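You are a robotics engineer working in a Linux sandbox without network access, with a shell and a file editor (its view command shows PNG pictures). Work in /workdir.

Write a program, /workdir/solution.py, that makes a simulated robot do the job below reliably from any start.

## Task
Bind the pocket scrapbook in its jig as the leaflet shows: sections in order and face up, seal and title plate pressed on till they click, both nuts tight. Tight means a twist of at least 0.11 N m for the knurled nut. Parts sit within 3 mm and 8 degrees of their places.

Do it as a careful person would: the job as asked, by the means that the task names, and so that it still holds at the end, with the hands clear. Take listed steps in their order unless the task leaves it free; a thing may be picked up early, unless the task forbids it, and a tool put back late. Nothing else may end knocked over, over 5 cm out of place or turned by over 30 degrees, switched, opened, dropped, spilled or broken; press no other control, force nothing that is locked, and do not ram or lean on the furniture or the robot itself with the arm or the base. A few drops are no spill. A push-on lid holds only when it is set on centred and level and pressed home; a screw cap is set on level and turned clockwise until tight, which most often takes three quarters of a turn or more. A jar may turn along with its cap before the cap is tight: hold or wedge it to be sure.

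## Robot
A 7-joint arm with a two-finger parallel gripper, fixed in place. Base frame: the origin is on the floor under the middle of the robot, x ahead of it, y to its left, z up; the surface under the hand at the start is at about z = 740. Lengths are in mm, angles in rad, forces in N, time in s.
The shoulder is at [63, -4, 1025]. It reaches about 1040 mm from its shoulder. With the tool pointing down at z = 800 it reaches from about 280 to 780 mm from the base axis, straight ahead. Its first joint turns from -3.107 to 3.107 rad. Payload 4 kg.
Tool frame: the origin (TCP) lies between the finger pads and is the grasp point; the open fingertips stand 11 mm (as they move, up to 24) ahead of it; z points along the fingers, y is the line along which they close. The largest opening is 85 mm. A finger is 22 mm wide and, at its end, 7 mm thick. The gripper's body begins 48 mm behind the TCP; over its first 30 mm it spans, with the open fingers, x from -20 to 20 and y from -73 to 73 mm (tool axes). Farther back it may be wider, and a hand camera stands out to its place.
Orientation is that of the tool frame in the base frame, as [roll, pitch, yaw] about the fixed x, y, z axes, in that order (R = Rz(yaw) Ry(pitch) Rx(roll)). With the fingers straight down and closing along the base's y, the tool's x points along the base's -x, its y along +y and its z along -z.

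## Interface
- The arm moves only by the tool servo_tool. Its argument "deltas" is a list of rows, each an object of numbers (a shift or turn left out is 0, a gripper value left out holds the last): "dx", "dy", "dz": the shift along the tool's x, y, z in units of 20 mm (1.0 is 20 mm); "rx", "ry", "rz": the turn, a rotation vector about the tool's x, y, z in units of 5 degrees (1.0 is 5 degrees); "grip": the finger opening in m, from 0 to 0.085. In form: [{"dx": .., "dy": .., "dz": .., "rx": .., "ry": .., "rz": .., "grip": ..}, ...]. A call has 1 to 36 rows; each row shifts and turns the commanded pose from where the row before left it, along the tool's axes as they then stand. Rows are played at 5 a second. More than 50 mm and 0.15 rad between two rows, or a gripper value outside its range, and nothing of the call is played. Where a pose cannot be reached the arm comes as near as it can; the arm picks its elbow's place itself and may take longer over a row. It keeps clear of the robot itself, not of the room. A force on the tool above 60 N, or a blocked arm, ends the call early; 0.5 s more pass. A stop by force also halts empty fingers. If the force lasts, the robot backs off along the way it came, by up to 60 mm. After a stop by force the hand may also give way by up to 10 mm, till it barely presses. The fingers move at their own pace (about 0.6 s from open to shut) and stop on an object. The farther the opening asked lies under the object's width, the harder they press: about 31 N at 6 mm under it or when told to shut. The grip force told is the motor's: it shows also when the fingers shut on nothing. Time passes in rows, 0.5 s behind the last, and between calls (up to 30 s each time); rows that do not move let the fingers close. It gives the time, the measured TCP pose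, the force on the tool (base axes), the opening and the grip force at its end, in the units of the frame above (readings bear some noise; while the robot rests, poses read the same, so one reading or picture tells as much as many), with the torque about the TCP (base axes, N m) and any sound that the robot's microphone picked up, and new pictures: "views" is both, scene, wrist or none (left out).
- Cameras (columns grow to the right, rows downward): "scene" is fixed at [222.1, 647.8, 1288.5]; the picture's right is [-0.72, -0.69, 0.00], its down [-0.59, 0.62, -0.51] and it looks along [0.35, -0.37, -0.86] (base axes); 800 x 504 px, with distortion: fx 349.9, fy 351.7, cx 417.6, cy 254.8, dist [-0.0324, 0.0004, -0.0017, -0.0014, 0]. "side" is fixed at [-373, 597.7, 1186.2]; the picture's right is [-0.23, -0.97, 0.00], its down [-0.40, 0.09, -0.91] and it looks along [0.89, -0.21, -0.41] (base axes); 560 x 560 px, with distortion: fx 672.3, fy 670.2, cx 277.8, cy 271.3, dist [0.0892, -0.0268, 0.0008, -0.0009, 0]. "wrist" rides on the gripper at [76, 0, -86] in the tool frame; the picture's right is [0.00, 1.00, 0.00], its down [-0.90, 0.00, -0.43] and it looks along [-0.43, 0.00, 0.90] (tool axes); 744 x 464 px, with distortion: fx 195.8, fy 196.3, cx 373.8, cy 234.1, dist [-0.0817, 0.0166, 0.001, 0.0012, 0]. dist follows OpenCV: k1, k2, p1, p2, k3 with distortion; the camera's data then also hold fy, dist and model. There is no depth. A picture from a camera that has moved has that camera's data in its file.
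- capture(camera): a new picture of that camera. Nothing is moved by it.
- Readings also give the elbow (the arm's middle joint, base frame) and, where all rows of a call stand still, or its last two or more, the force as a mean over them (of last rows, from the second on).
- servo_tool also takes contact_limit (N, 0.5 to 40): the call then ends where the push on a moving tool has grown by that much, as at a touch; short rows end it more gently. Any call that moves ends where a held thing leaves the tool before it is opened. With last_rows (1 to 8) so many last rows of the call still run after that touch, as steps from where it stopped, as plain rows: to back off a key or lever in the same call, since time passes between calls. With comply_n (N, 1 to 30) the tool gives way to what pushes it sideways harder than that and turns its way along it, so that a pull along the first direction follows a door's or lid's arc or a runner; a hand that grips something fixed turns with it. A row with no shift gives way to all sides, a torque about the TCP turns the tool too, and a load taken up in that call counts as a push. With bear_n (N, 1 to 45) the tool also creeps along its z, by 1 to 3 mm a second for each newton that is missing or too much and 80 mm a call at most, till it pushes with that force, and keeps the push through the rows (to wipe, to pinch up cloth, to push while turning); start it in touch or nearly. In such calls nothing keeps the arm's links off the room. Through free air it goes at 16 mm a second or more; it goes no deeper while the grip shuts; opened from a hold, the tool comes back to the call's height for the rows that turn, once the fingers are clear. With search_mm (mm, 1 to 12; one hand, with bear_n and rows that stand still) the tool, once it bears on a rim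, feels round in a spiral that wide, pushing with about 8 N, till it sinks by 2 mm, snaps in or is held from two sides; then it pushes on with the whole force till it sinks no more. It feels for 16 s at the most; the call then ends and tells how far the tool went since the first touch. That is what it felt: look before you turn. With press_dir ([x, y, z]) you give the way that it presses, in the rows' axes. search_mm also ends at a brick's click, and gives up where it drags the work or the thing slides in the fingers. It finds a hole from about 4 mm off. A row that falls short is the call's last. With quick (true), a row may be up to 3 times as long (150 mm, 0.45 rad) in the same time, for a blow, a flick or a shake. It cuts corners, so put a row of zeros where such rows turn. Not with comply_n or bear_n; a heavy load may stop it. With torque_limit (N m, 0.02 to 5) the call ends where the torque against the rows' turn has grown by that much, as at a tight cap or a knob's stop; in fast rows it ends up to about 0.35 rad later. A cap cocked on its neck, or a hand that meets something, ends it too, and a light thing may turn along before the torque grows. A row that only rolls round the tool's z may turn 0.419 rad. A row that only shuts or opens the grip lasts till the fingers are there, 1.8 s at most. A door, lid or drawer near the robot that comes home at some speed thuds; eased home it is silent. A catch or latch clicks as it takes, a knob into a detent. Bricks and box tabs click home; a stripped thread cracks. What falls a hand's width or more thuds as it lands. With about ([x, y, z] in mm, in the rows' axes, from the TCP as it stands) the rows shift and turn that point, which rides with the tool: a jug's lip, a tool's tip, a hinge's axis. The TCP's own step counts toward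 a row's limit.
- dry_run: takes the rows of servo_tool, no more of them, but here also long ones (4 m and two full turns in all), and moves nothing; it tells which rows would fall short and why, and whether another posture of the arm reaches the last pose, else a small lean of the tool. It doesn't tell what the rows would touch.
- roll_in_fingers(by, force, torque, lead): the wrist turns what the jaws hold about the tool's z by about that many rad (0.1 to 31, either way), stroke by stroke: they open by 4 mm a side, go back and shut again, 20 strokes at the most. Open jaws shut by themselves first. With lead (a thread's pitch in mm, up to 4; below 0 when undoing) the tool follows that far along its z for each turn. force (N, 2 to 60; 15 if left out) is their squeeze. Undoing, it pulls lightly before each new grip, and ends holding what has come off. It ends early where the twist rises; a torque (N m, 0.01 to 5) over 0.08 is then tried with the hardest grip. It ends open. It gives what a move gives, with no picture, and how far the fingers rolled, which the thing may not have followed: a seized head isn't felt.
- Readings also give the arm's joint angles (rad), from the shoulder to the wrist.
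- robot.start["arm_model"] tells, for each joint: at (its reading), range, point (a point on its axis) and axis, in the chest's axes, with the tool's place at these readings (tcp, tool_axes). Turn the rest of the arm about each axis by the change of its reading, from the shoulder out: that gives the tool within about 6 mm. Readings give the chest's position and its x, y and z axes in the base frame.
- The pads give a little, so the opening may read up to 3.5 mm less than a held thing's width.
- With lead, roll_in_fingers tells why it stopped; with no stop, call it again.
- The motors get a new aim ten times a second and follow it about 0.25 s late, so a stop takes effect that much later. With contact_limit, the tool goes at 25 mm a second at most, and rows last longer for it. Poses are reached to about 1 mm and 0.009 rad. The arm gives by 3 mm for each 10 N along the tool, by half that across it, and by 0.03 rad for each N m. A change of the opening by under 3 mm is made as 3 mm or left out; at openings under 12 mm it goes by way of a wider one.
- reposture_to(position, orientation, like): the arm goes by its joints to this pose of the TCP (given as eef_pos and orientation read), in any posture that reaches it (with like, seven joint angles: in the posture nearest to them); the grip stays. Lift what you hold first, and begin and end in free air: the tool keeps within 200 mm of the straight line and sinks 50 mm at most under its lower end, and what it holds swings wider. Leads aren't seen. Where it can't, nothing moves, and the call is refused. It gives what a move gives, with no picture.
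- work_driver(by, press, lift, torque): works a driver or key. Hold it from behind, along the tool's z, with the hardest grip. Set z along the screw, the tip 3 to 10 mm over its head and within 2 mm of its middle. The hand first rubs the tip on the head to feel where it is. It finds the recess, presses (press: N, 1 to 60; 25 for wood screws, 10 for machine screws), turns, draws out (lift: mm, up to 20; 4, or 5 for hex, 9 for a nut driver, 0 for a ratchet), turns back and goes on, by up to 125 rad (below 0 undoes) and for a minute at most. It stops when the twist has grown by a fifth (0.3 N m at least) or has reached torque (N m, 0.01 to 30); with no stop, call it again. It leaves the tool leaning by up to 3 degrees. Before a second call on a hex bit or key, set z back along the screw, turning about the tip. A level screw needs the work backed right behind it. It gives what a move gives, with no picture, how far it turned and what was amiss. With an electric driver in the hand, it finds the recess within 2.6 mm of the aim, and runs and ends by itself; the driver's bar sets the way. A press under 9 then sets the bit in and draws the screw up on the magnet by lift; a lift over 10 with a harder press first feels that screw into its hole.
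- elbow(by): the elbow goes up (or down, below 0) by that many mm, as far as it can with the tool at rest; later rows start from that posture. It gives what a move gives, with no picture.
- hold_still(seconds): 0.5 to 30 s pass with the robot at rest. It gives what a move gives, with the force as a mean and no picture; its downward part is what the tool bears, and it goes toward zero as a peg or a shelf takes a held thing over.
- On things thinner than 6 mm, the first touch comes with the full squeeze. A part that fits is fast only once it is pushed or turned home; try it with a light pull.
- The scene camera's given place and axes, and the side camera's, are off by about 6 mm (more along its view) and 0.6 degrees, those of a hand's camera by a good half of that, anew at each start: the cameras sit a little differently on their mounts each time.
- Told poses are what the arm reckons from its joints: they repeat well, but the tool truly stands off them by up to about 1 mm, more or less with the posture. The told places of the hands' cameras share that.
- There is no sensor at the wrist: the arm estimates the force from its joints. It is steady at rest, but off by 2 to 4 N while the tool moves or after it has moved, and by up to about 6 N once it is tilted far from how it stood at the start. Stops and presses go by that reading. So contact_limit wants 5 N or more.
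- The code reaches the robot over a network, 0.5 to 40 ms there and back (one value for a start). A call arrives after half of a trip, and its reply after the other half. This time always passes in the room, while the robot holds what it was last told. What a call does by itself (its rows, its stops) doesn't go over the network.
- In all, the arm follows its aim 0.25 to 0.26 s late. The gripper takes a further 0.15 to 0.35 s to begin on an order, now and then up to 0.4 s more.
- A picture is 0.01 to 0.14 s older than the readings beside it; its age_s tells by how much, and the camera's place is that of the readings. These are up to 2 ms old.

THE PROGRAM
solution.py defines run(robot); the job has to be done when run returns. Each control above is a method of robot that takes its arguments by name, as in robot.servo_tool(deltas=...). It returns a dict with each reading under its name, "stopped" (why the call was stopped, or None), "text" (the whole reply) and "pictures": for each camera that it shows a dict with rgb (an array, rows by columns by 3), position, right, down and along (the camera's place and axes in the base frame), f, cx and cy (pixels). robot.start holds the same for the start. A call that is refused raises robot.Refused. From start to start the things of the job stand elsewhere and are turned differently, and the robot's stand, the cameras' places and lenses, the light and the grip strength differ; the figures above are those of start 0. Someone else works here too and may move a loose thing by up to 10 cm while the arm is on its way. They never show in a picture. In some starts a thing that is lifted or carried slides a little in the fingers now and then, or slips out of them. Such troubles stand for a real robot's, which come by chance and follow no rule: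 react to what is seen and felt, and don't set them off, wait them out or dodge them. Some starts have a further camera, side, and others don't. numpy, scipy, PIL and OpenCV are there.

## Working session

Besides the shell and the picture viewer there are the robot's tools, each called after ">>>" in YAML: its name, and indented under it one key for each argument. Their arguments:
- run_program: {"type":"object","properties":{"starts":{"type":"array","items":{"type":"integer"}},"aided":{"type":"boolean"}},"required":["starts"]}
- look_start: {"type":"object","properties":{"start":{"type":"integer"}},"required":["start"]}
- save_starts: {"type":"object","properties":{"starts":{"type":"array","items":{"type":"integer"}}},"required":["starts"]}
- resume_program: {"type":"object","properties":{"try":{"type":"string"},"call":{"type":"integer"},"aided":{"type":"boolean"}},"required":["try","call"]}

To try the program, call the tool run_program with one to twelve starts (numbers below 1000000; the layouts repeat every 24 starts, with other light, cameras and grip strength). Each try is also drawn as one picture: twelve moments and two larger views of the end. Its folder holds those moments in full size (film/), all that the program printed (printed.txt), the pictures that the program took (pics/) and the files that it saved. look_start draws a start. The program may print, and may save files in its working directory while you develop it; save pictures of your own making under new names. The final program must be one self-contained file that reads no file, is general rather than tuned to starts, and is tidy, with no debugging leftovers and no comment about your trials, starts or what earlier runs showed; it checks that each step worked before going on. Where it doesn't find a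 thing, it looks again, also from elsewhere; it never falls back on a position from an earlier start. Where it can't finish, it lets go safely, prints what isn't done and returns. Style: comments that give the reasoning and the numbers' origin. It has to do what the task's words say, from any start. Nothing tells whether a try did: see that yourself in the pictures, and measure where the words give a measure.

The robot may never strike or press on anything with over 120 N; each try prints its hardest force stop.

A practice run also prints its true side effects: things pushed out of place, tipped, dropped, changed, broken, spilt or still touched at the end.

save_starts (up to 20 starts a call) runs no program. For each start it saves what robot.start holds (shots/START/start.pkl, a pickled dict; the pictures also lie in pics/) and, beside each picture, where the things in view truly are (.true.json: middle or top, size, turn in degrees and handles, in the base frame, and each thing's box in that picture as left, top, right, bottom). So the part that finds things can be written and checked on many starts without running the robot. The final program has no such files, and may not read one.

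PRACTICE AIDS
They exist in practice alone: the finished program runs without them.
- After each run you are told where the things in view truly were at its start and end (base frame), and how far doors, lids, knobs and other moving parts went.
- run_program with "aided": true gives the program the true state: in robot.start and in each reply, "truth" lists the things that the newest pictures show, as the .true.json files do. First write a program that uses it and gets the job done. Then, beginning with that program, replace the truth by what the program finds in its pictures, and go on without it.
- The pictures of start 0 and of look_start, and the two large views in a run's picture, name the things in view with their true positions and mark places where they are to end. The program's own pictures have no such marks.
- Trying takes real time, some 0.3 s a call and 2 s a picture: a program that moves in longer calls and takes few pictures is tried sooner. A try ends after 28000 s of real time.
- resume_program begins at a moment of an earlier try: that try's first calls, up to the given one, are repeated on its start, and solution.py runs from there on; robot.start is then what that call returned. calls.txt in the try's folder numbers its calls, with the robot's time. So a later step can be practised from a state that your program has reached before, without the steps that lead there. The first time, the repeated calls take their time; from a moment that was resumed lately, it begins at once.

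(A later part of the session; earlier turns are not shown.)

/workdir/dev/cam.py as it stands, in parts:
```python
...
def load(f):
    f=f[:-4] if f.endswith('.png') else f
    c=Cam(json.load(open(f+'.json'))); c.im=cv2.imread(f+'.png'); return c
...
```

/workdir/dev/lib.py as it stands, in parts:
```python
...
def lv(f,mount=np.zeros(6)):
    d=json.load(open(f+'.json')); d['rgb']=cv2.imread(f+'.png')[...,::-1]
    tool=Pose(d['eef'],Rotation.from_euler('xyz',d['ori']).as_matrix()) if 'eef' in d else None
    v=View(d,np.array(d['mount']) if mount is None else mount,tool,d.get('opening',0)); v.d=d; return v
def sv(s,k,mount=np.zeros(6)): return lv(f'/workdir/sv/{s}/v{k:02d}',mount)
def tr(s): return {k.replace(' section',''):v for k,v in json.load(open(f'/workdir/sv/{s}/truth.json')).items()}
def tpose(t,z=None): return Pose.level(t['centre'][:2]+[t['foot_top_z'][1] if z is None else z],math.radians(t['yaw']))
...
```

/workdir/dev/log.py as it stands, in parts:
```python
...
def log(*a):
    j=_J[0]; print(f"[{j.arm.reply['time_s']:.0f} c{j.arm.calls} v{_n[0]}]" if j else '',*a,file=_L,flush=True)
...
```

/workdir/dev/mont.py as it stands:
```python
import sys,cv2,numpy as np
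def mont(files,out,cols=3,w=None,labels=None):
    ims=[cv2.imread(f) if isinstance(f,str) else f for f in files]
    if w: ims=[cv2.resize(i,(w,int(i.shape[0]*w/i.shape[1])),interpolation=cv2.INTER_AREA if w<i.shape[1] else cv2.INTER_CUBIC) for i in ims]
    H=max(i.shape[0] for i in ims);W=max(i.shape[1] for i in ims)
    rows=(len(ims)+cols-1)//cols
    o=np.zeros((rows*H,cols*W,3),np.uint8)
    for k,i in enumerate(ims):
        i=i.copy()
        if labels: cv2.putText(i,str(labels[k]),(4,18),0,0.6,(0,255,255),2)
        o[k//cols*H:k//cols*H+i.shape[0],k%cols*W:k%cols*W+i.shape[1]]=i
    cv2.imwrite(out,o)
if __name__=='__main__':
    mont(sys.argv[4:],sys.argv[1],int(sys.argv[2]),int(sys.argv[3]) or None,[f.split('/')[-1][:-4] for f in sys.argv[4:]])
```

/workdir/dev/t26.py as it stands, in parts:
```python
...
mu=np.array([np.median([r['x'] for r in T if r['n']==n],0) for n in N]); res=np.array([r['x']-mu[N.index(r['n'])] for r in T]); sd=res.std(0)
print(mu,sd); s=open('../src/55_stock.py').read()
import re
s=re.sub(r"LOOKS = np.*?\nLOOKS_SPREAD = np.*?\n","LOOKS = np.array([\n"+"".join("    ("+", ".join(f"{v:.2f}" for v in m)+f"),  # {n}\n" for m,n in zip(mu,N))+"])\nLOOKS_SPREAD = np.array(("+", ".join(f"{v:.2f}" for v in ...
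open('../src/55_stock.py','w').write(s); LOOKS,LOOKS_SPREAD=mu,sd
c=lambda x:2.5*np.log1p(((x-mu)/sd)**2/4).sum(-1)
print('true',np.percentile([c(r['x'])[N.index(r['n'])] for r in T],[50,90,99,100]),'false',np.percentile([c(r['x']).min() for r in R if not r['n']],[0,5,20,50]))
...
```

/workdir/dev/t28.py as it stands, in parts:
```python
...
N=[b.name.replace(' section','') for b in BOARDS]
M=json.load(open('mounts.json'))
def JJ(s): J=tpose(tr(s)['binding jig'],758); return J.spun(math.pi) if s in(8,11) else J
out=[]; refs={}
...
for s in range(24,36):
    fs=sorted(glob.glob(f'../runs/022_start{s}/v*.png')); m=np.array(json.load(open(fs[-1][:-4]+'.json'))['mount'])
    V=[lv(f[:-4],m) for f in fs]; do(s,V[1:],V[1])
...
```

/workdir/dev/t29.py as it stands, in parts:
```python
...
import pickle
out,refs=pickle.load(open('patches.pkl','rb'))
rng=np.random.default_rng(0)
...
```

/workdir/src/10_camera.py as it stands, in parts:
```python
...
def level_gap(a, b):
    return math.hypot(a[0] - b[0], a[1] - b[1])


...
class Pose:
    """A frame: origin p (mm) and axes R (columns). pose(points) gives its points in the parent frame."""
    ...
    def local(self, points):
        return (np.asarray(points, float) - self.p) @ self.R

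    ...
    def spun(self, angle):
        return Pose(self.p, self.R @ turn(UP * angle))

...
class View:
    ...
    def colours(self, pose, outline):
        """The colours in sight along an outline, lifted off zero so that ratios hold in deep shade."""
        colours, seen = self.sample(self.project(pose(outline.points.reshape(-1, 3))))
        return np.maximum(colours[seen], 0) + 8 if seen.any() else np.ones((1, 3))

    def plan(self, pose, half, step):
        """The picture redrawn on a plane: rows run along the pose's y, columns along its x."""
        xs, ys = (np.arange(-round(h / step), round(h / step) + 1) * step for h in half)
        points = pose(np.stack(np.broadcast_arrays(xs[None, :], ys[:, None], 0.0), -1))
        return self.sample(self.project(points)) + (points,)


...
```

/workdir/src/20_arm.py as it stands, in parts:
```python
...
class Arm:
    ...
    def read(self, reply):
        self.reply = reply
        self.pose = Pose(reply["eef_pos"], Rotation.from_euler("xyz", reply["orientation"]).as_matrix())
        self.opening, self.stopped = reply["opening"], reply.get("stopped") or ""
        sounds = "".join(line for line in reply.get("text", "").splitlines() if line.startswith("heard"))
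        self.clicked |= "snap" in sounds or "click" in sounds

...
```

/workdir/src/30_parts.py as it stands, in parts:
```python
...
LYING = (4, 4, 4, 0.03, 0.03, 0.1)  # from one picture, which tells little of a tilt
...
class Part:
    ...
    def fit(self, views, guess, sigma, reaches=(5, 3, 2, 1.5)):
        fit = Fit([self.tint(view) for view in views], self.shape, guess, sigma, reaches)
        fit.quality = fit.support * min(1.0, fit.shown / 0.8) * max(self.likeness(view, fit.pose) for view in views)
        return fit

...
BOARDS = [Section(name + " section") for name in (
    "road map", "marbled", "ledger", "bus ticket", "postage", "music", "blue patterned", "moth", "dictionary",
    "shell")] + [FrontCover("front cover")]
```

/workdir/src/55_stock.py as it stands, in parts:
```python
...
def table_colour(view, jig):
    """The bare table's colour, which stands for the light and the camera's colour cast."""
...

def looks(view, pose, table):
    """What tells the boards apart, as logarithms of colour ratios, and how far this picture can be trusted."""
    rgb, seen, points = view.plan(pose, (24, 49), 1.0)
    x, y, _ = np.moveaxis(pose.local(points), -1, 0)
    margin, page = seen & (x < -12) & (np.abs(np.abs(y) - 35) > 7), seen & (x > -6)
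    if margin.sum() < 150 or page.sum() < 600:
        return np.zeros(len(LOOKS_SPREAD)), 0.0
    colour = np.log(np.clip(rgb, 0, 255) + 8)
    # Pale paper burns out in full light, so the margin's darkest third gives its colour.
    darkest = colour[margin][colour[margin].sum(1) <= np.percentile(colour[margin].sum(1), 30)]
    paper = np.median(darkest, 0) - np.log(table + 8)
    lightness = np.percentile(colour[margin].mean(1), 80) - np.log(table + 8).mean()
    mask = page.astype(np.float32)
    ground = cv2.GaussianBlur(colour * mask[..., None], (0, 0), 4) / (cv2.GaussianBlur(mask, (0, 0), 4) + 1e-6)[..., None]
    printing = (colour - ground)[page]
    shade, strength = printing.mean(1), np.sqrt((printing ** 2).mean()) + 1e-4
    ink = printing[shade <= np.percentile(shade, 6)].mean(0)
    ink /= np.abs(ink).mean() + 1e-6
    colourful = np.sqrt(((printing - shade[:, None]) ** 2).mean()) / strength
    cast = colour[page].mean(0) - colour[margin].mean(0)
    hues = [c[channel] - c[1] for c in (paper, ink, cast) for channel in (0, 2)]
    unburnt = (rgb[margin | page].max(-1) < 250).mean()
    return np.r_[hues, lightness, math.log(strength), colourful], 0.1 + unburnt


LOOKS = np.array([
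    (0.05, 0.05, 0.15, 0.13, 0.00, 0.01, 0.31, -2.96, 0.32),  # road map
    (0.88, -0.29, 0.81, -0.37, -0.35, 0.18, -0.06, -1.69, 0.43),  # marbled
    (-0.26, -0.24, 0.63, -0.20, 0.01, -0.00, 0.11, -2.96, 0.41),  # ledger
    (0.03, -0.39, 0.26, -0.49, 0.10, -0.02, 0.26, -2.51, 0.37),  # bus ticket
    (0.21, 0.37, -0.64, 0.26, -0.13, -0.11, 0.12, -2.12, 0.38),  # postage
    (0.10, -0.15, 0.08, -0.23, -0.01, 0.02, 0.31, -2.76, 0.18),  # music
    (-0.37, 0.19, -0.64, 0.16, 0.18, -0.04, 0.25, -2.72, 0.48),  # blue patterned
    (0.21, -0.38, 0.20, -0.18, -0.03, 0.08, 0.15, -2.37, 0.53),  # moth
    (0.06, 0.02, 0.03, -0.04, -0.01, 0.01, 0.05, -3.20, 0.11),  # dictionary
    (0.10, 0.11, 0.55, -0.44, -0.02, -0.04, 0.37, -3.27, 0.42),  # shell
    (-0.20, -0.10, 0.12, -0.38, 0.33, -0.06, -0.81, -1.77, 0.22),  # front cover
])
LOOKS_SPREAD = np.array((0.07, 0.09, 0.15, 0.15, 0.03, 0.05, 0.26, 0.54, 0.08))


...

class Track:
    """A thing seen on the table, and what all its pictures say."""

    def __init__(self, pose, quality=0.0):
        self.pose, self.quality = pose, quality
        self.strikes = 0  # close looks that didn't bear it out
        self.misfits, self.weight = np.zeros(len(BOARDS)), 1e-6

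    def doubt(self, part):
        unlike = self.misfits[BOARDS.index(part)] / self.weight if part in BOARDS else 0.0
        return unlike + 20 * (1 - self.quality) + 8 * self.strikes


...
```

View /workdir/view/a.png

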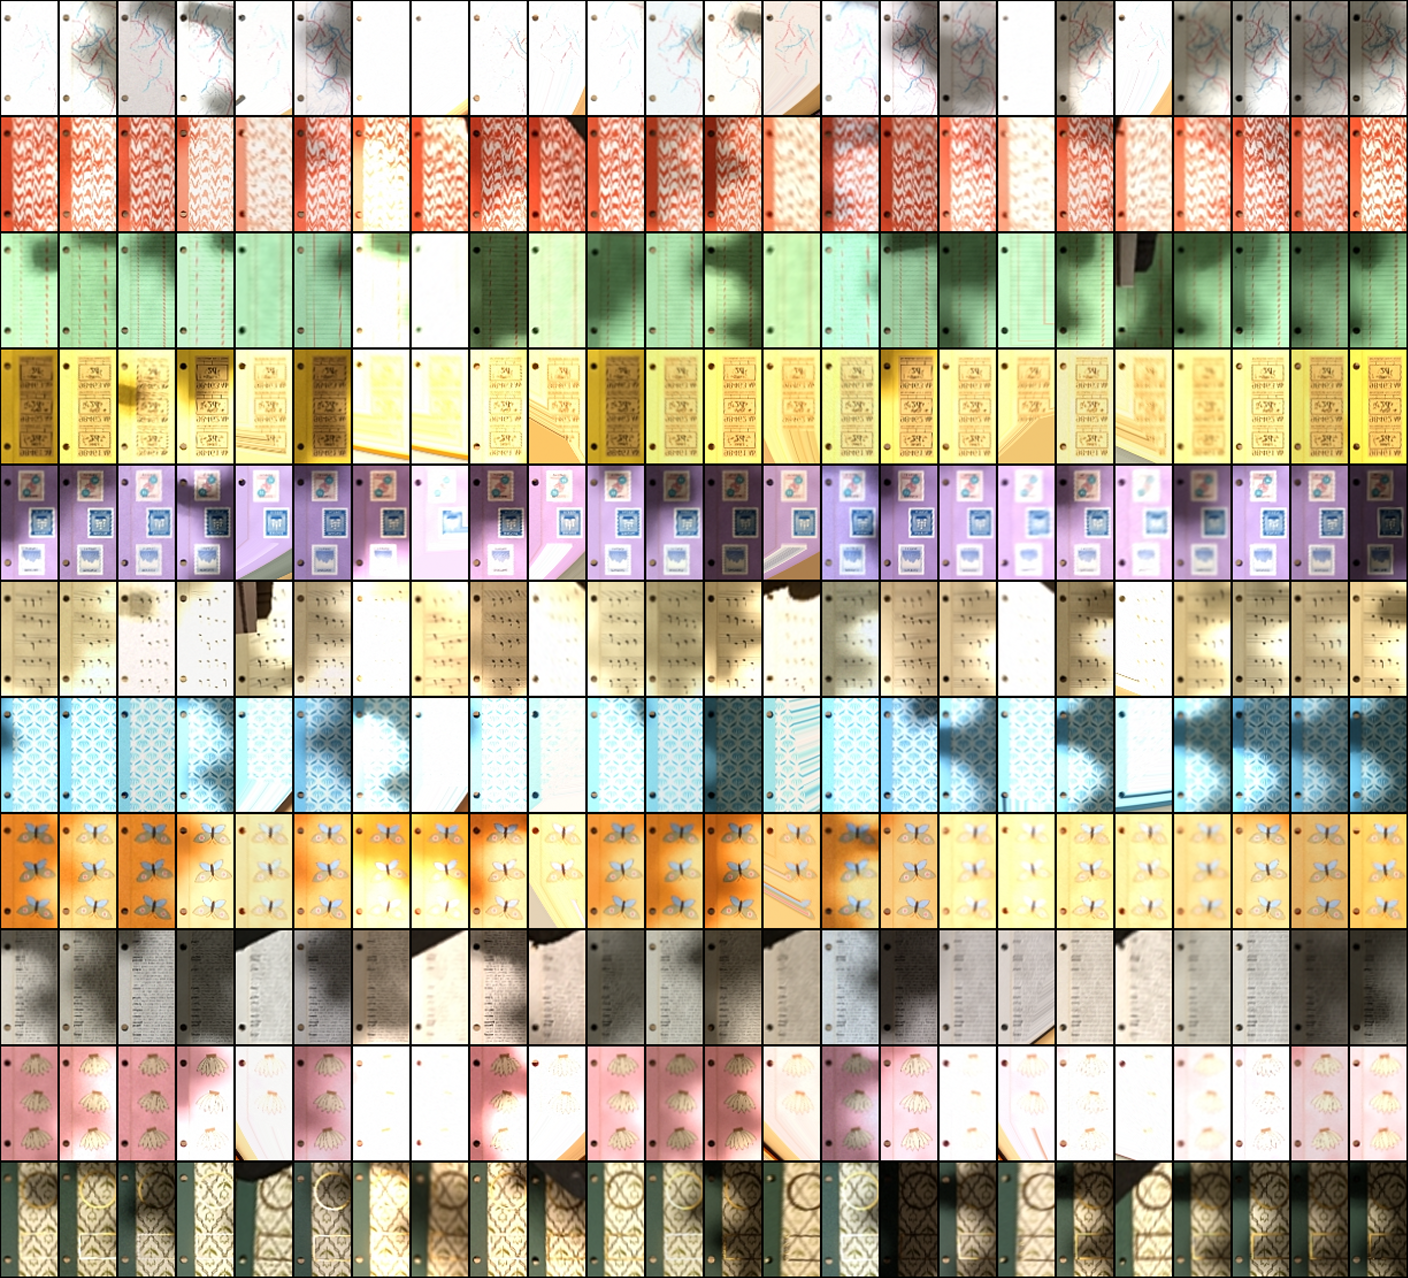

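```bash
cd /workdir/dev; cat > t30.py <<'E'
from lib import *
import pickle
from scipy.optimize import minimize
out,refs=pickle.load(open('patches.pkl','rb'))
x,y=np.meshgrid(np.arange(-24,25.),np.arange(-49,50.))
def feats(rgb,seen,table):
    rgb=rgb.astype(np.float32)
    margin,page=seen&(x<-13)&(np.abs(np.abs(y)-35)>6),seen&(x>-8)
    if margin.sum()<150 or page.sum()<600: return None
    colour=np.log((rgb+8)/(table+8)).astype(np.float32)
    def blur(a,m,s): 
        m=m.astype(np.float32); return cv2.GaussianBlur(a*m[...,None],(0,0),s)/(cv2.GaussianBlur(m,(0,0),s)+1e-6)[...,None]
    def shaded(m,s):
        l=blur(colour,m,s).mean(-1); return m&(l<=np.percentile(l[m],35))
    sm,sp=shaded(margin,2),shaded(page,10)
    paper=np.median(colour[sm],0); ground=colour[sp].mean(0)
    pr=(colour-blur(colour,page,4))[sp]; sh=pr.mean(1); st=np.sqrt((pr**2).mean())+2e-3
    rg,bg=pr[:,0]-pr[:,1],pr[:,2]-pr[:,1]
    burnt=[(rgb[m].min(-1)>240).mean() for m in (sm,sp)]
    clip=[(rgb[m].max(-1)>250).mean() for m in (sm,sp)]
    return dict(pr=paper[0]-paper[1],pb=paper[2]-paper[1],gr=ground[0]-ground[1],gb=ground[2]-ground[1],pl=paper.mean(),gl=ground.mean(),ph=np.percentile(colour[margin].mean(1),85),
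      st=math.log(st),rg=rg.std()/st,bg=bg.std()/st,skew=(sh**3).mean()/(sh.std()+1e-3)**3,irg=(rg*sh).mean()/st**2,ibg=(bg*sh).mean()/st**2,b0=burnt[0],b1=burnt[1],c0=clip[0],c1=clip[1])
D=[]
for o in out:
    f=feats(o['rgb'],o['seen'],refs[o['s']]['table'])
    if f: D.append((o['s'],o['k'],np.linalg.norm(o['d']),f))
pickle.dump(D,open('feats.pkl','wb'))
names=list(D[0][3]); X=np.array([[d[3][n] for n in names] for d in D]); K=np.array([d[1] for d in D])
ok=(X[:,names.index('c0')]<.3)&(X[:,names.index('c1')]<.3)
print(names,len(X),ok.sum())
for k in range(11):
    m=ok&(K==k); print(BOARDS[k].name[:8].ljust(8),m.sum(),(K==k).sum(),' '.join(f"{a:5.2f}±{b:.2f}" for a,b in zip(X[m].mean(0)[:13],X[m].std(0))))
import matplotlib; 
E
python t30.py 2>&1 | grep -v -i "matplotlib\|Traceback\|File"
```

```text
['pr', 'pb', 'gr', 'gb', 'pl', 'gl', 'ph', 'st', 'rg', 'bg', 'skew', 'irg', 'ibg', 'b0', 'b1', 'c0', 'c1'] 3358 1818
road map 147 317  0.04±0.03  0.06±0.05  0.05±0.03  0.08±0.04  0.06±0.36 -0.02±0.36  0.21±0.28 -2.84±0.54  0.65±0.16  0.24±0.06 -1.43±0.51 -0.14±0.08 -0.10±0.06
marbled  84 238  0.83±0.18 -0.27±0.08  0.35±0.11 -0.03±0.04 -0.42±0.28 -0.05±0.22 -0.16±0.21 -1.80±0.49  0.67±0.06  0.31±0.04 -0.55±0.16 -0.57±0.06  0.26±0.03
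ledger s 216 262 -0.24±0.04 -0.20±0.08 -0.23±0.04 -0.21±0.08 -0.20±0.45 -0.25±0.44 -0.00±0.31 -2.98±0.40  0.85±0.19  0.25±0.08 -1.67±0.46 -0.41±0.16  0.16±0.06
bus tick 152 433  0.06±0.08 -0.49±0.31  0.19±0.06 -0.46±0.14  0.11±0.25 -0.07±0.28  0.16±0.21 -2.27±0.38  0.24±0.07  0.55±0.12 -1.32±0.36 -0.18±0.05  0.46±0.07
postage  207 240  0.22±0.04  0.37±0.03  0.04±0.07  0.27±0.03 -0.12±0.38 -0.05±0.30  0.03±0.27 -1.88±0.25  0.61±0.06  0.41±0.05 -0.81±0.36  0.34±0.12 -0.30±0.04
music se 137 322  0.08±0.06 -0.07±0.13  0.09±0.05 -0.09±0.12  0.13±0.23  0.07±0.26  0.21±0.21 -2.43±0.63  0.15±0.07  0.38±0.22 -3.34±1.21 -0.10±0.06  0.29±0.17
blue pat 127 418 -0.40±0.10  0.20±0.07 -0.16±0.08  0.13±0.04 -0.08±0.42  0.07±0.37  0.19±0.09 -2.55±0.53  0.80±0.20  0.21±0.04 -1.21±0.40  0.59±0.12 -0.13±0.06
moth sec 88 225  0.25±0.15 -0.42±0.23  0.21±0.12 -0.31±0.21  0.02±0.22 -0.01±0.23  0.09±0.17 -2.04±0.28  0.39±0.11  0.79±0.23 -3.57±0.49 -0.17±0.04  0.24±0.07
dictiona 210 220  0.07±0.02  0.02±0.04  0.06±0.02  0.03±0.04 -0.23±0.44 -0.29±0.42 -0.07±0.35 -2.99±0.37  0.16±0.06  0.19±0.07 -1.93±0.51 -0.02±0.03  0.03±0.05
shell se 99 293  0.18±0.14  0.11±0.02  0.14±0.11  0.06±0.02  0.21±0.21  0.21±0.18  0.26±0.18 -2.73±0.29  0.50±0.06  0.50±0.06 -2.95±0.36 -0.35±0.12  0.33±0.06
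front co 351 390 -0.23±0.03 -0.10±0.02  0.13±0.03 -0.18±0.05 -1.03±0.40 -0.22±0.41 -0.83±0.20 -1.53±0.33  0.15±0.03  0.40±0.10 -0.97±0.26 -0.11±0.04  0.35±0.09
    ^^^^^^^^^^^^^^^^^
```

```bash
cd /workdir/dev; cat > t31.py <<'E'
from lib import *
import pickle,itertools
D=pickle.load(open('feats.pkl','rb'))
names=list(D[0][3]); A=np.array([[d[3][n] for n in names] for d in D]); K=np.array([d[1] for d in D]); S=np.array([d[0] for d in D]); dist=np.array([d[2] for d in D])
g=lambda n:A[:,names.index(n)]
clip=(g('c0')+g('c1'))/2; white=g('b1')
W=(1-white)*(1-0.7*clip)*np.minimum(1,(200/dist)**2)
def ev(fs,own=True,show=False,floor=.5):
    X=np.stack([g(f) for f in fs],1); M=np.zeros((len(X),11))
    for fold in range(6):
        te=S%6==fold; t=~te
        mu=np.array([np.average(X[t&(K==k)],0,W[t&(K==k)]) for k in range(11)]); r=X-mu[K]
        pool=np.sqrt(np.average(r[t]**2,0,W[t])); sd=np.array([np.sqrt(np.average(r[t&(K==k)]**2,0,W[t&(K==k)])+(floor*pool)**2) for k in range(11)]) if own else np.tile(pool,(11,1))
        M[te]=(3*np.log1p(((X[te,None]-mu)/sd)**2/5)+np.log(sd/pool)).sum(-1)
    true=M[np.arange(len(M)),K]; O=M.copy(); O[np.arange(len(M)),K]=1e9; mg=O.min(1)-true
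    res=[f"{(mg[m]<0).sum()}/{m.sum()}" for m in (W>.7,(W>.3)&(W<=.7),(W>.1)&(W<=.3))]
    pm=[]
    for s in set(S):
        for k in range(11):
            m=(S==s)&(K==k)
            if m.any():
                a=(M[m]*W[m,None]).sum(0)/(W[m].sum()+.1); pm.append((np.delete(a,k).min()-a[k],s,k,W[m].sum(),a[k]))
    pm.sort(); print(fs,own,res,'margin',np.percentile(mg[W>.7],[1,5,50]),'tracks',np.percentile([p[0] for p in pm],[0,1,5,50]),'true',np.percentile(true[W>.5],[50,95,99,100]))
    if show:
        for p in pm[:10]: print('   ',np.array(p))
        for k in range(11): print(BOARDS[k].name,np.percentile(mg[(W>.5)&(K==k)],[0,5,50]),np.percentile(true[(W>.5)&(K==k)],[50,95,100]))
for own in (0,1):
    ev(['pr','pb','rg','bg','irg','ibg'],own)
    ev(['pr','pb','rg','bg','irg','ibg','skew'],own)
    ev(['pr','pb','rg','bg','irg','ibg','skew','st'],own)
    ev(['pr','pb','gr','gb','rg','bg','irg','ibg','skew','st','ph'],own,own)
E
python t31.py
```

```text
['pr', 'pb', 'rg', 'bg', 'irg', 'ibg'] 0 ['26/548', '72/1335', '115/1014'] margin [-2.15  0.07  5.23] tracks [-1.85 -1.17  1.08  5.32] true [ 1.49  6.28 12.34 16.77]
['pr', 'pb', 'rg', 'bg', 'irg', 'ibg', 'skew'] 0 ['15/548', '48/1335', '84/1014'] margin [-0.92  1.39  7.06] tracks [-4.48 -1.19  2.11  7.21] true [ 1.83  6.74 13.2  21.35]
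['pr', 'pb', 'rg', 'bg', 'irg', 'ibg', 'skew', 'st'] 0 ['8/548', '41/1335', '91/1014'] margin [-0.39  1.68  7.83] tracks [-5.02 -0.88  2.46  7.85] true [ 2.2   7.35 14.14 21.36]
['pr', 'pb', 'gr', 'gb', 'rg', 'bg', 'irg', 'ibg', 'skew', 'st', 'ph'] 0 ['8/548', '40/1335', '95/1014'] margin [-1.48  2.26 11.95] tracks [-4.36 -1.15  2.94 11.  ] true [ 3.19 10.73 23.03 33.6 ]
['pr', 'pb', 'rg', 'bg', 'irg', 'ibg'] 1 ['14/548', '60/1335', '88/1014'] margin [-1.14  0.64  6.51] tracks [-1.96 -0.08  1.52  6.31] true [ 1.16  4.6   8.8  11.84]
['pr', 'pb', 'rg', 'bg', 'irg', 'ibg', 'skew'] 1 ['6/548', '32/1335', '66/1014'] margin [-0.04  2.19  7.96] tracks [-2.48  0.43  2.38  8.06] true [ 1.43  5.16  9.43 14.25]
['pr', 'pb', 'rg', 'bg', 'irg', 'ibg', 'skew', 'st'] 1 ['5/548', '30/1335', '69/1014'] margin [0.16 2.21 9.09] tracks [-2.97  0.34  2.76  8.87] true [ 1.81  5.72 10.19 14.34]
['pr', 'pb', 'gr', 'gb', 'rg', 'bg', 'irg', 'ibg', 'skew', 'st', 'ph'] 1 ['6/548', '24/1335', '75/1014'] margin [ 0.19  2.76 13.77] tracks [-2.78  0.78  3.71 11.78] true [ 2.48  8.2  16.32 24.41]
    [-2.78 29.    3.    0.06 11.2 ]
    [-0.77  2.    7.    1.47  7.23]
    [0.21 5.   5.   1.83 5.7 ]
    [ 0.77 34.    5.    2.08  5.17]
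    [0.78 7.   7.   1.15 6.33]
    [ 1.06 13.    7.    1.31  6.36]
    [ 1.23 10.    5.    1.81  5.8 ]
    [ 1.26 12.    7.    2.36  6.54]
    [1.44 3.   7.   0.83 6.2 ]
    [ 1.78 20.    7.    2.11  5.95]
road map section [1.19 2.13 6.71] [1.18 5.73 9.73]
marbled section [11.97 19.45 25.54] [1.69 5.17 6.41]
ledger section [11.2  13.18 18.74] [ 4.6   8.53 10.38]
bus ticket section [-1.6   1.38  7.65] [ 3.64 18.56 24.41]
postage section [11.05 14.81 20.16] [0.97 5.37 9.92]
music section [-1.35 -0.11  5.89] [ 4.34  6.41 12.12]
blue patterned section [10.05 13.14 18.59] [ 3.12  5.92 10.18]
moth section [-2.89  0.26 10.46] [ 6.88 15.58 21.59]
dictionary section [0.98 3.54 6.2 ] [-0.14  4.74  7.42]
shell section [ 2.72  4.02 11.01] [1.71 7.66 8.67]
front cover [ 4.8  10.86 14.92] [-0.08  4.56 10.72]
```

```bash
cd /workdir/dev; cat > t32.py <<'E'
from lib import *
import pickle,itertools
D=pickle.load(open('feats.pkl','rb'))
names=list(D[0][3]); A=np.array([[d[3][n] for n in names] for d in D]); K=np.array([d[1] for d in D]); S=np.array([d[0] for d in D]); dist=np.array([d[2] for d in D])
g=lambda n:A[:,names.index(n)]
clip=(g('c0')+g('c1'))/2; white=g('b1')
W=(1-white)*(1-0.7*clip)*np.minimum(1,(200/dist)**2)
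def segres(X,a,b,sd):
    d=(b-a)/sd; r=(X[:,None]-a)/sd; t=np.clip((r*d).sum(-1)/(d*d).sum(-1),-.15,1.15); return r-t[...,None]*d
def train(X,K,W):
    mu=np.array([np.average(X[K==k],0,W[K==k]) for k in range(11)]); sd=np.sqrt(np.average((X-mu[K])**2,0,W))
    for it in range(4):
        a,b=[],[]
        for k in range(11):
            r=(X[K==k]-mu[k])/sd; w=W[K==k]; v=np.linalg.svd(r*np.sqrt(w)[:,None],full_matrices=False)[2][0]; t=r@v
            lo,hi=np.percentile(t[w>.2],[3,97]); a.append(mu[k]+lo*v*sd); b.append(mu[k]+hi*v*sd)
        a,b=np.array(a),np.array(b); r=segres(X,a,b,sd)[np.arange(len(X)),K]*sd; sd=np.sqrt(np.average(r**2,0,W)+(.3*sd)**2)
    return a,b,sd
def ev(fs,show=False):
    X=np.stack([g(f) for f in fs],1); M=np.zeros((len(X),11))
    for fold in range(6):
        te=S%6==fold; t=~te
        a,b,sd=train(X[t],K[t],W[t]); M[te]=(3*np.log1p(segres(X[te],a,b,sd)**2/5)).sum(-1)
    true=M[np.arange(len(M)),K]; O=M.copy(); O[np.arange(len(M)),K]=1e9; mg=O.min(1)-true
    res=[f"{(mg[m]<0).sum()}/{m.sum()}" for m in (W>.7,(W>.3)&(W<=.7),(W>.1)&(W<=.3))]
    pm=[]
    for s in set(S):
        for k in range(11):
            m=(S==s)&(K==k)
            if m.any():
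                a=(M[m]*W[m,None]).sum(0)/(W[m].sum()+.1); pm.append((np.delete(a,k).min()-a[k],s,k,W[m].sum(),a[k]))
    pm.sort(); print(fs,res,'margin',np.percentile(mg[W>.7],[1,5,50]),'tracks',np.percentile([p[0] for p in pm],[0,1,5,50]),'true',np.percentile(true[W>.5],[50,95,99,100]))
    if show:
        for p in pm[:8]: print('   ',np.array(p))
        for k in range(11): print(BOARDS[k].name,np.percentile(mg[(W>.5)&(K==k)],[0,5,50]),np.percentile(true[(W>.5)&(K==k)],[50,95,100]))
ev(['pr','pb','rg','bg','irg','ibg'])
ev(['pr','pb','rg','bg','irg','ibg','skew'])
ev(['pr','pb','rg','bg','irg','ibg','skew','st'])
ev(['pr','pb','gr','gb','rg','bg','irg','ibg','skew'])
ev(['pr','pb','rg','bg','irg','ibg','skew','st','pl'])
ev(['pr','pb','gr','gb','rg','bg','irg','ibg','skew','st','ph'],1)
E
python t32.py
```

```text
['pr', 'pb', 'rg', 'bg', 'irg', 'ibg'] ['8/548', '31/1335', '76/1014'] margin [-0.22  3.51 11.86] tracks [-4.84  1.08  3.86 11.78] true [ 1.4   6.46  9.2  12.79]
['pr', 'pb', 'rg', 'bg', 'irg', 'ibg', 'skew'] ['2/548', '24/1335', '53/1014'] margin [ 2.24  4.89 13.57] tracks [-4.16  0.87  5.08 13.47] true [ 1.72  7.07  9.96 12.78]
['pr', 'pb', 'rg', 'bg', 'irg', 'ibg', 'skew', 'st'] ['1/548', '24/1335', '62/1014'] margin [ 2.31  4.69 15.18] tracks [-3.2   0.52  5.6  14.57] true [ 2.04  7.81 10.4  12.95]
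['pr', 'pb', 'gr', 'gb', 'rg', 'bg', 'irg', 'ibg', 'skew'] ['4/548', '25/1335', '60/1014'] margin [ 2.23  6.58 17.47] tracks [-3.7   2.    6.04 17.77] true [ 2.23  8.85 14.07 23.21]
['pr', 'pb', 'rg', 'bg', 'irg', 'ibg', 'skew', 'st', 'pl'] ['1/548', '19/1335', '48/1014'] margin [ 2.83  5.79 17.04] tracks [-3.06  1.95  6.37 15.59] true [ 2.51  9.08 11.59 16.11]
['pr', 'pb', 'gr', 'gb', 'rg', 'bg', 'irg', 'ibg', 'skew', 'st', 'ph'] ['3/548', '21/1335', '49/1014'] margin [ 1.8   6.93 21.25] tracks [-4.21  2.86  7.23 18.76] true [ 2.97 10.84 16.21 24.88]
    [-4.21 29.    7.    0.43 21.23]
    [-2.47 29.    3.    0.06 16.78]
    [ 0.01 29.    5.    0.95 16.91]
    [ 2.33 33.    5.    3.74 13.5 ]
    [ 2.89 30.    5.    2.09 12.5 ]
    [ 4.31 29.   10.    5.11 17.13]
    [ 4.9  13.    5.    1.71 12.3 ]
    [ 5.07 34.    8.    5.24  4.29]
road map section [ 3.55  7.44 11.78] [ 2.95  7.62 12.68]
marbled section [26.7  29.49 39.92] [ 2.47  6.99 11.22]
ledger section [17.65 24.17 32.38] [ 5.34 13.19 19.35]
bus ticket section [ 5.94  9.48 19.94] [ 4.18 11.62 24.88]
postage section [23.93 27.31 31.78] [ 2.11  7.13 12.01]
music section [-2.8  -0.38 11.16] [ 3.78 12.26 17.27]
blue patterned section [13.54 16.42 24.85] [ 3.26 10.44 13.22]
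moth section [ 7.34 10.75 20.42] [ 3.67 19.38 22.64]
dictionary section [ 1.29  2.96 10.04] [ 1.86  6.44 10.67]
shell section [ 8.8  11.11 18.74] [ 2.03  7.55 11.  ]
front cover [ 3.07 12.58 19.22] [ 2.42  8.45 17.63]
```

```bash
cd /workdir; python - <<'E'
import re
s=open('src/55_stock.py').read()
a=s.index('def looks('); b=s.index('class Track')
new='''def looks(view, pose, table):
    """What tells the boards apart, and how far this picture can be trusted with it (0 to 1).

    Pale paper burns out in full light, so only the shadiest third of the margin and of the page is used.
    """
    rgb, seen, points = view.plan(pose, (24, 49), 1.0)
    x, y, _ = np.moveaxis(pose.local(points), -1, 0)
    margin, page = seen & (x < -13) & (np.abs(np.abs(y) - 35) > 6), seen & (x > -8)
    if margin.sum() < 150 or page.sum() < 600:
        return np.zeros(len(LOOKS_SPREAD)), 0.0
    colour = np.log((np.clip(rgb, 0, 255) + 8) / (table + 8)).astype(np.float32)

    def blurred(region, mm):
        mask = np.repeat(region[..., None], 3, -1).astype(np.float32)
        return cv2.GaussianBlur(colour * mask, (0, 0), mm) / (cv2.GaussianBlur(mask, (0, 0), mm) + 1e-6)

    def shadiest(region, mm):
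        light = blurred(region, mm).mean(-1)
        return region & (light <= np.percentile(light[region], 35))

    shady_margin, shady_page = shadiest(margin, 2), shadiest(page, 10)
    paper = np.median(colour[shady_margin], 0)
    printing = (colour - blurred(page, 4))[shady_page]
    strength = np.sqrt((printing ** 2).mean()) + 0.002
    ink, hues = printing.mean(1) / strength, (printing[:, ::2] - printing[:, 1:2]) / strength
    features = np.r_[paper[::2] - paper[1], paper.mean(), hues.std(0), ink @ hues / len(ink),
                     (ink ** 3).mean() / (ink.std() + 0.01) ** 3, math.log(strength)]
    white = (rgb[shady_page].min(-1) > 240).mean()
    clipped = np.mean([(rgb[region].max(-1) > 250).mean() for region in (shady_margin, shady_page)])
    near = min(1.0, 200 / np.linalg.norm(view.camera.p - pose.p))
    return features, (1 - white) * (1 - 0.7 * clipped) * near ** 2


# Each board's looks run from the first row, in shade, to the second, in glare. Columns: the paper's red and blue
# against its green, and its lightness; how much the print varies in red and blue; how these go with its darkness;
# how sparse the print is, and how strong. All but the sparseness stem from logarithms of the colours.
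LOOKS = np.array([
])
LOOKS_SPREAD = np.array((0,0,0,0,0,0,0,0,0))


def misfit(features):
    """For each board, how unlike it these looks are. One stray feature counts for little."""
    offset, span = (features - LOOKS[:, 0]) / LOOKS_SPREAD, (LOOKS[:, 1] - LOOKS[:, 0]) / LOOKS_SPREAD
    glare = np.clip((offset * span).sum(-1) / (span ** 2).sum(-1), -0.15, 1.15)
    return 3 * np.log1p((offset - glare[:, None] * span) ** 2 / 5).sum(-1)


'''
open('src/55_stock.py','w').write(s[:a]+new+s[b:])
E
cd dev; cat > train.py <<'E'
# trains LOOKS from survey runs (truth labels) and full runs (measure/held records)
from lib import *
import pickle,re
N=[b.name.replace(' section','') for b in BOARDS]
M=json.load(open('mounts.json'))
def JJ(s): J=tpose(tr(s)['binding jig'],758); return J.spun(math.pi) if s in(8,11) else J
def survey(s,views,high):
    L=s%24; T=tr(L); table=table_colour(high,JJ(L)); D=[]
    for v in views:
        for k,(n,b) in enumerate(zip(N,BOARDS)):
            g=tpose(T[n],751+b.thick); d=v.camera.p-g.p
            if d[2]<0.5*np.linalg.norm(d) or v.plan(g,(24,49),2.0)[1].mean()<.6: continue
            f=b.fit([v],g,LYING)
            if f.support<.5 or level_gap(f.pose.p,g.p)>5: continue
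            D.append((s,k,*looks(v,f.pose,table),'survey'))
    return D
def cached(name,fn):
    f=f'cache/{name}.pkl'; os.makedirs('cache',exist_ok=True)
    if not os.path.exists(f): pickle.dump(fn(),open(f,'wb'))
    return pickle.load(open(f,'rb'))
def r22(s):
    fs=sorted(glob.glob(f'../runs/022_start{s}/v*.png')); m=np.array(json.load(open(fs[-1][:-4]+'.json'))['mount'])
    V=[lv(f[:-4],m) for f in fs]; return survey(s,V[1:],V[1])
def r08(s):
    V=[sv(s,k,np.array(M[str(s)])) for k in range(1,16)]; return survey(s,V,V[0])
def full(d):
    s=int(d.split('start')[-1]); T=tr(s%24); D=[]; k=None
    for l in open(d+'/data.jsonl'):
        r=json.loads(l)
        if r['part'] not in [b.name for b in BOARDS] or r['kind']=='note': continue
        if r['kind']=='measure':
            c=[i for i,n in enumerate(N) if level_gap(T[n]['centre'],r['p'])<6 and BOARDS[i].name==r['part']]; k=c[0] if c else None
        if k is not None and r['q']>.5: D.append((s,k,*looks(lv(d+'/'+r['view'],None),Pose(r['p'],r['R']),np.array(r['table'])),r['kind']))
    return D
D=sum([cached(f'r22_{s}',lambda:r22(s)) for s in range(24,36)]+[cached(f'r08_{s}',lambda:r08(s)) for s in range(24)],[])
for d in sorted(glob.glob('../runs/*_start*')):
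    if os.path.exists(d+'/data.jsonl') and os.path.exists(d+'/film.png') and '022_' not in d and not os.path.exists(d+'/skip'): D+=cached(os.path.basename(d),lambda:full(d))
D=[d for d in D if d[3]>0]
S,K,X,W,KIND=(np.array([d[i] for d in D]) for i in range(5))
def segres(X,a,b,sd):
    d=(b-a)/sd; r=(X[:,None]-a)/sd; t=np.clip((r*d).sum(-1)/(d*d).sum(-1),-.15,1.15); return r-t[...,None]*d
def train(X,K,W):
    mu=np.array([np.average(X[K==k],0,W[K==k]) for k in range(11)]); sd=np.sqrt(np.average((X-mu[K])**2,0,W))
    for it in range(4):
        a,b=[],[]
        for k in range(11):
            r=(X[K==k]-mu[k])/sd; w=W[K==k]; v=np.linalg.svd(r*np.sqrt(w)[:,None],full_matrices=False)[2][0]; v=v*np.sign(v[2]); t=r@v
            lo,hi=np.percentile(t[w>.2],[3,97]); a.append(mu[k]+lo*v*sd); b.append(mu[k]+hi*v*sd)
        a,b=np.array(a),np.array(b); r=segres(X,a,b,sd)[np.arange(len(X)),K]*sd; sd=np.sqrt(np.average(r**2,0,W)+(.3*sd)**2)
    return a,b,sd
Mi=np.zeros((len(X),11))
for fold in range(6):
    te=S%6==fold; Mi[te]=(3*np.log1p(segres(X[te],*train(X[~te],K[~te],W[~te]))**2/5)).sum(-1)
true=Mi[np.arange(len(X)),K]; O=Mi.copy(); O[np.arange(len(X)),K]=1e9; mg=O.min(1)-true
for kind in set(KIND):
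    m=KIND==kind; print(kind,m.sum(),'weight',np.percentile(W[m],[0,1,5,50]),'wrong',[f"{(mg[m&z]<0).sum()}/{(m&z).sum()}" for z in (W>.7,(W>.3)&(W<=.7),W<=.3)],'margin',np.percentile(mg[m&(W>.5)],[0,1,5,50]),'true',np.percentile(true[m&(W>.5)],[50,95,99,100]))
for i in np.argsort(mg+100*(W<.5))[:8]: print('  ',S[i],N[K[i]],'as',N[O[i].argmin()],KIND[i],round(W[i],2),round(mg[i],1),round(true[i],1))
if 'write' in sys.argv:
    a,b,sd=train(X,K,W); s=open('../src/55_stock.py').read(); f=lambda m:"("+", ".join(f"{v:.2f}".replace('-0.00','0.00') for v in m)+")"
    s=re.sub(r"LOOKS = np.*?\nLOOKS_SPREAD = np.*?\n","LOOKS = np.array([\n"+"".join(f"    [{f(p)},  # {n}\n     {f(q)}],\n" for p,q,n in zip(a,b,N))+"])\nLOOKS_SPREAD = np.array("+f(sd)+")\n",s,flags=re.S)
    open('../src/55_stock.py','w').write(s)
E
touch ../runs/021_start4/skip; time python train.py write; grep -A26 "^LOOKS = " ../src/55_stock.py
```

```text
survey 3338 weight [0.   0.   0.02 0.34] wrong ['1/543', '17/1303', '128/1492'] margin [-3.51  2.73  6.01 16.52] true [ 2.47  8.88 11.46 16.33]
   19 music as dictionary survey 0.6 -3.5 9.3
   6 music as dictionary survey 0.7 -1.2 8.1
   27 bus ticket as music survey 0.63 -0.5 6.8
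   17 music as moth survey 0.51 -0.2 7.7
   20 music as moth survey 0.75 0.0 11.1
   14 music as moth survey 0.51 0.7 6.9
   5 music as dictionary survey 0.68 1.4 5.2
   25 dictionary as road map survey 1.0 1.9 5.0
LOOKS = np.array([
    [(0.06, 0.03, -0.26, 0.43, 0.18, -0.07, -0.05, -1.02, -2.29),  # road map
     (0.03, 0.10, 0.47, 0.96, 0.30, -0.23, -0.17, -2.08, -3.33)],
    [(1.06, -0.37, -0.68, 0.72, 0.29, -0.62, 0.24, -0.42, -1.33),  # marbled
     (0.44, -0.11, 0.09, 0.73, 0.38, -0.60, 0.30, -0.82, -2.38)],
    [(-0.26, -0.26, -0.61, 0.58, 0.33, -0.15, 0.24, -1.69, -2.67),  # ledger
     (-0.20, -0.11, 0.33, 1.33, 0.14, -0.81, 0.05, -2.02, -3.23)],
    [(0.23, -1.25, -0.38, 0.13, 0.71, -0.10, 0.51, -1.33, -1.73),  # bus ticket
     (-0.03, -0.08, 0.40, 0.35, 0.47, -0.26, 0.42, -1.44, -2.48)],
    [(0.29, 0.41, -0.78, 0.53, 0.42, 0.10, -0.27, -0.18, -1.76),  # postage
     (0.17, 0.33, 0.34, 0.68, 0.42, 0.51, -0.33, -1.29, -1.90)],
    [(0.12, -0.16, 0.01, 0.08, 0.17, -0.05, 0.13, -3.75, -2.52),  # music
     (0.01, 0.09, 0.38, 0.28, 0.82, -0.22, 0.63, -2.80, -2.00)],
    [(-0.48, 0.27, -0.39, 0.52, 0.25, 0.42, -0.17, -1.10, -2.00),  # blue patterned
     (-0.30, 0.13, 0.40, 1.21, 0.20, 0.85, -0.12, -1.63, -3.08)],
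    [(0.56, -0.92, -0.38, 0.59, 1.26, -0.15, 0.36, -3.59, -1.84),  # moth
     (0.08, -0.20, 0.25, 0.32, 0.61, -0.20, 0.21, -3.68, -2.05)],
    [(0.10, -0.06, -1.06, 0.21, 0.26, -0.05, 0.10, -1.58, -2.54),  # dictionary
     (0.05, 0.05, 0.20, 0.11, 0.12, -0.02, 0.01, -2.17, -3.06)],
    [(0.44, 0.11, -0.12, 0.42, 0.46, -0.12, 0.28, -2.86, -2.40),  # shell
     (0.02, 0.11, 0.44, 0.57, 0.53, -0.49, 0.38, -3.09, -2.84)],
    [(-0.23, -0.10, -1.27, 0.12, 0.23, -0.05, 0.20, -0.85, -1.58),  # front cover
     (-0.20, -0.08, -0.78, 0.21, 0.67, -0.19, 0.55, -1.17, -1.42)],
])
LOOKS_SPREAD = np.array((0.04, 0.05, 0.29, 0.06, 0.08, 0.05, 0.06, 0.51, 0.34))


real	0m41.615s
user	0m40.434s
sys	0m1.181s
```

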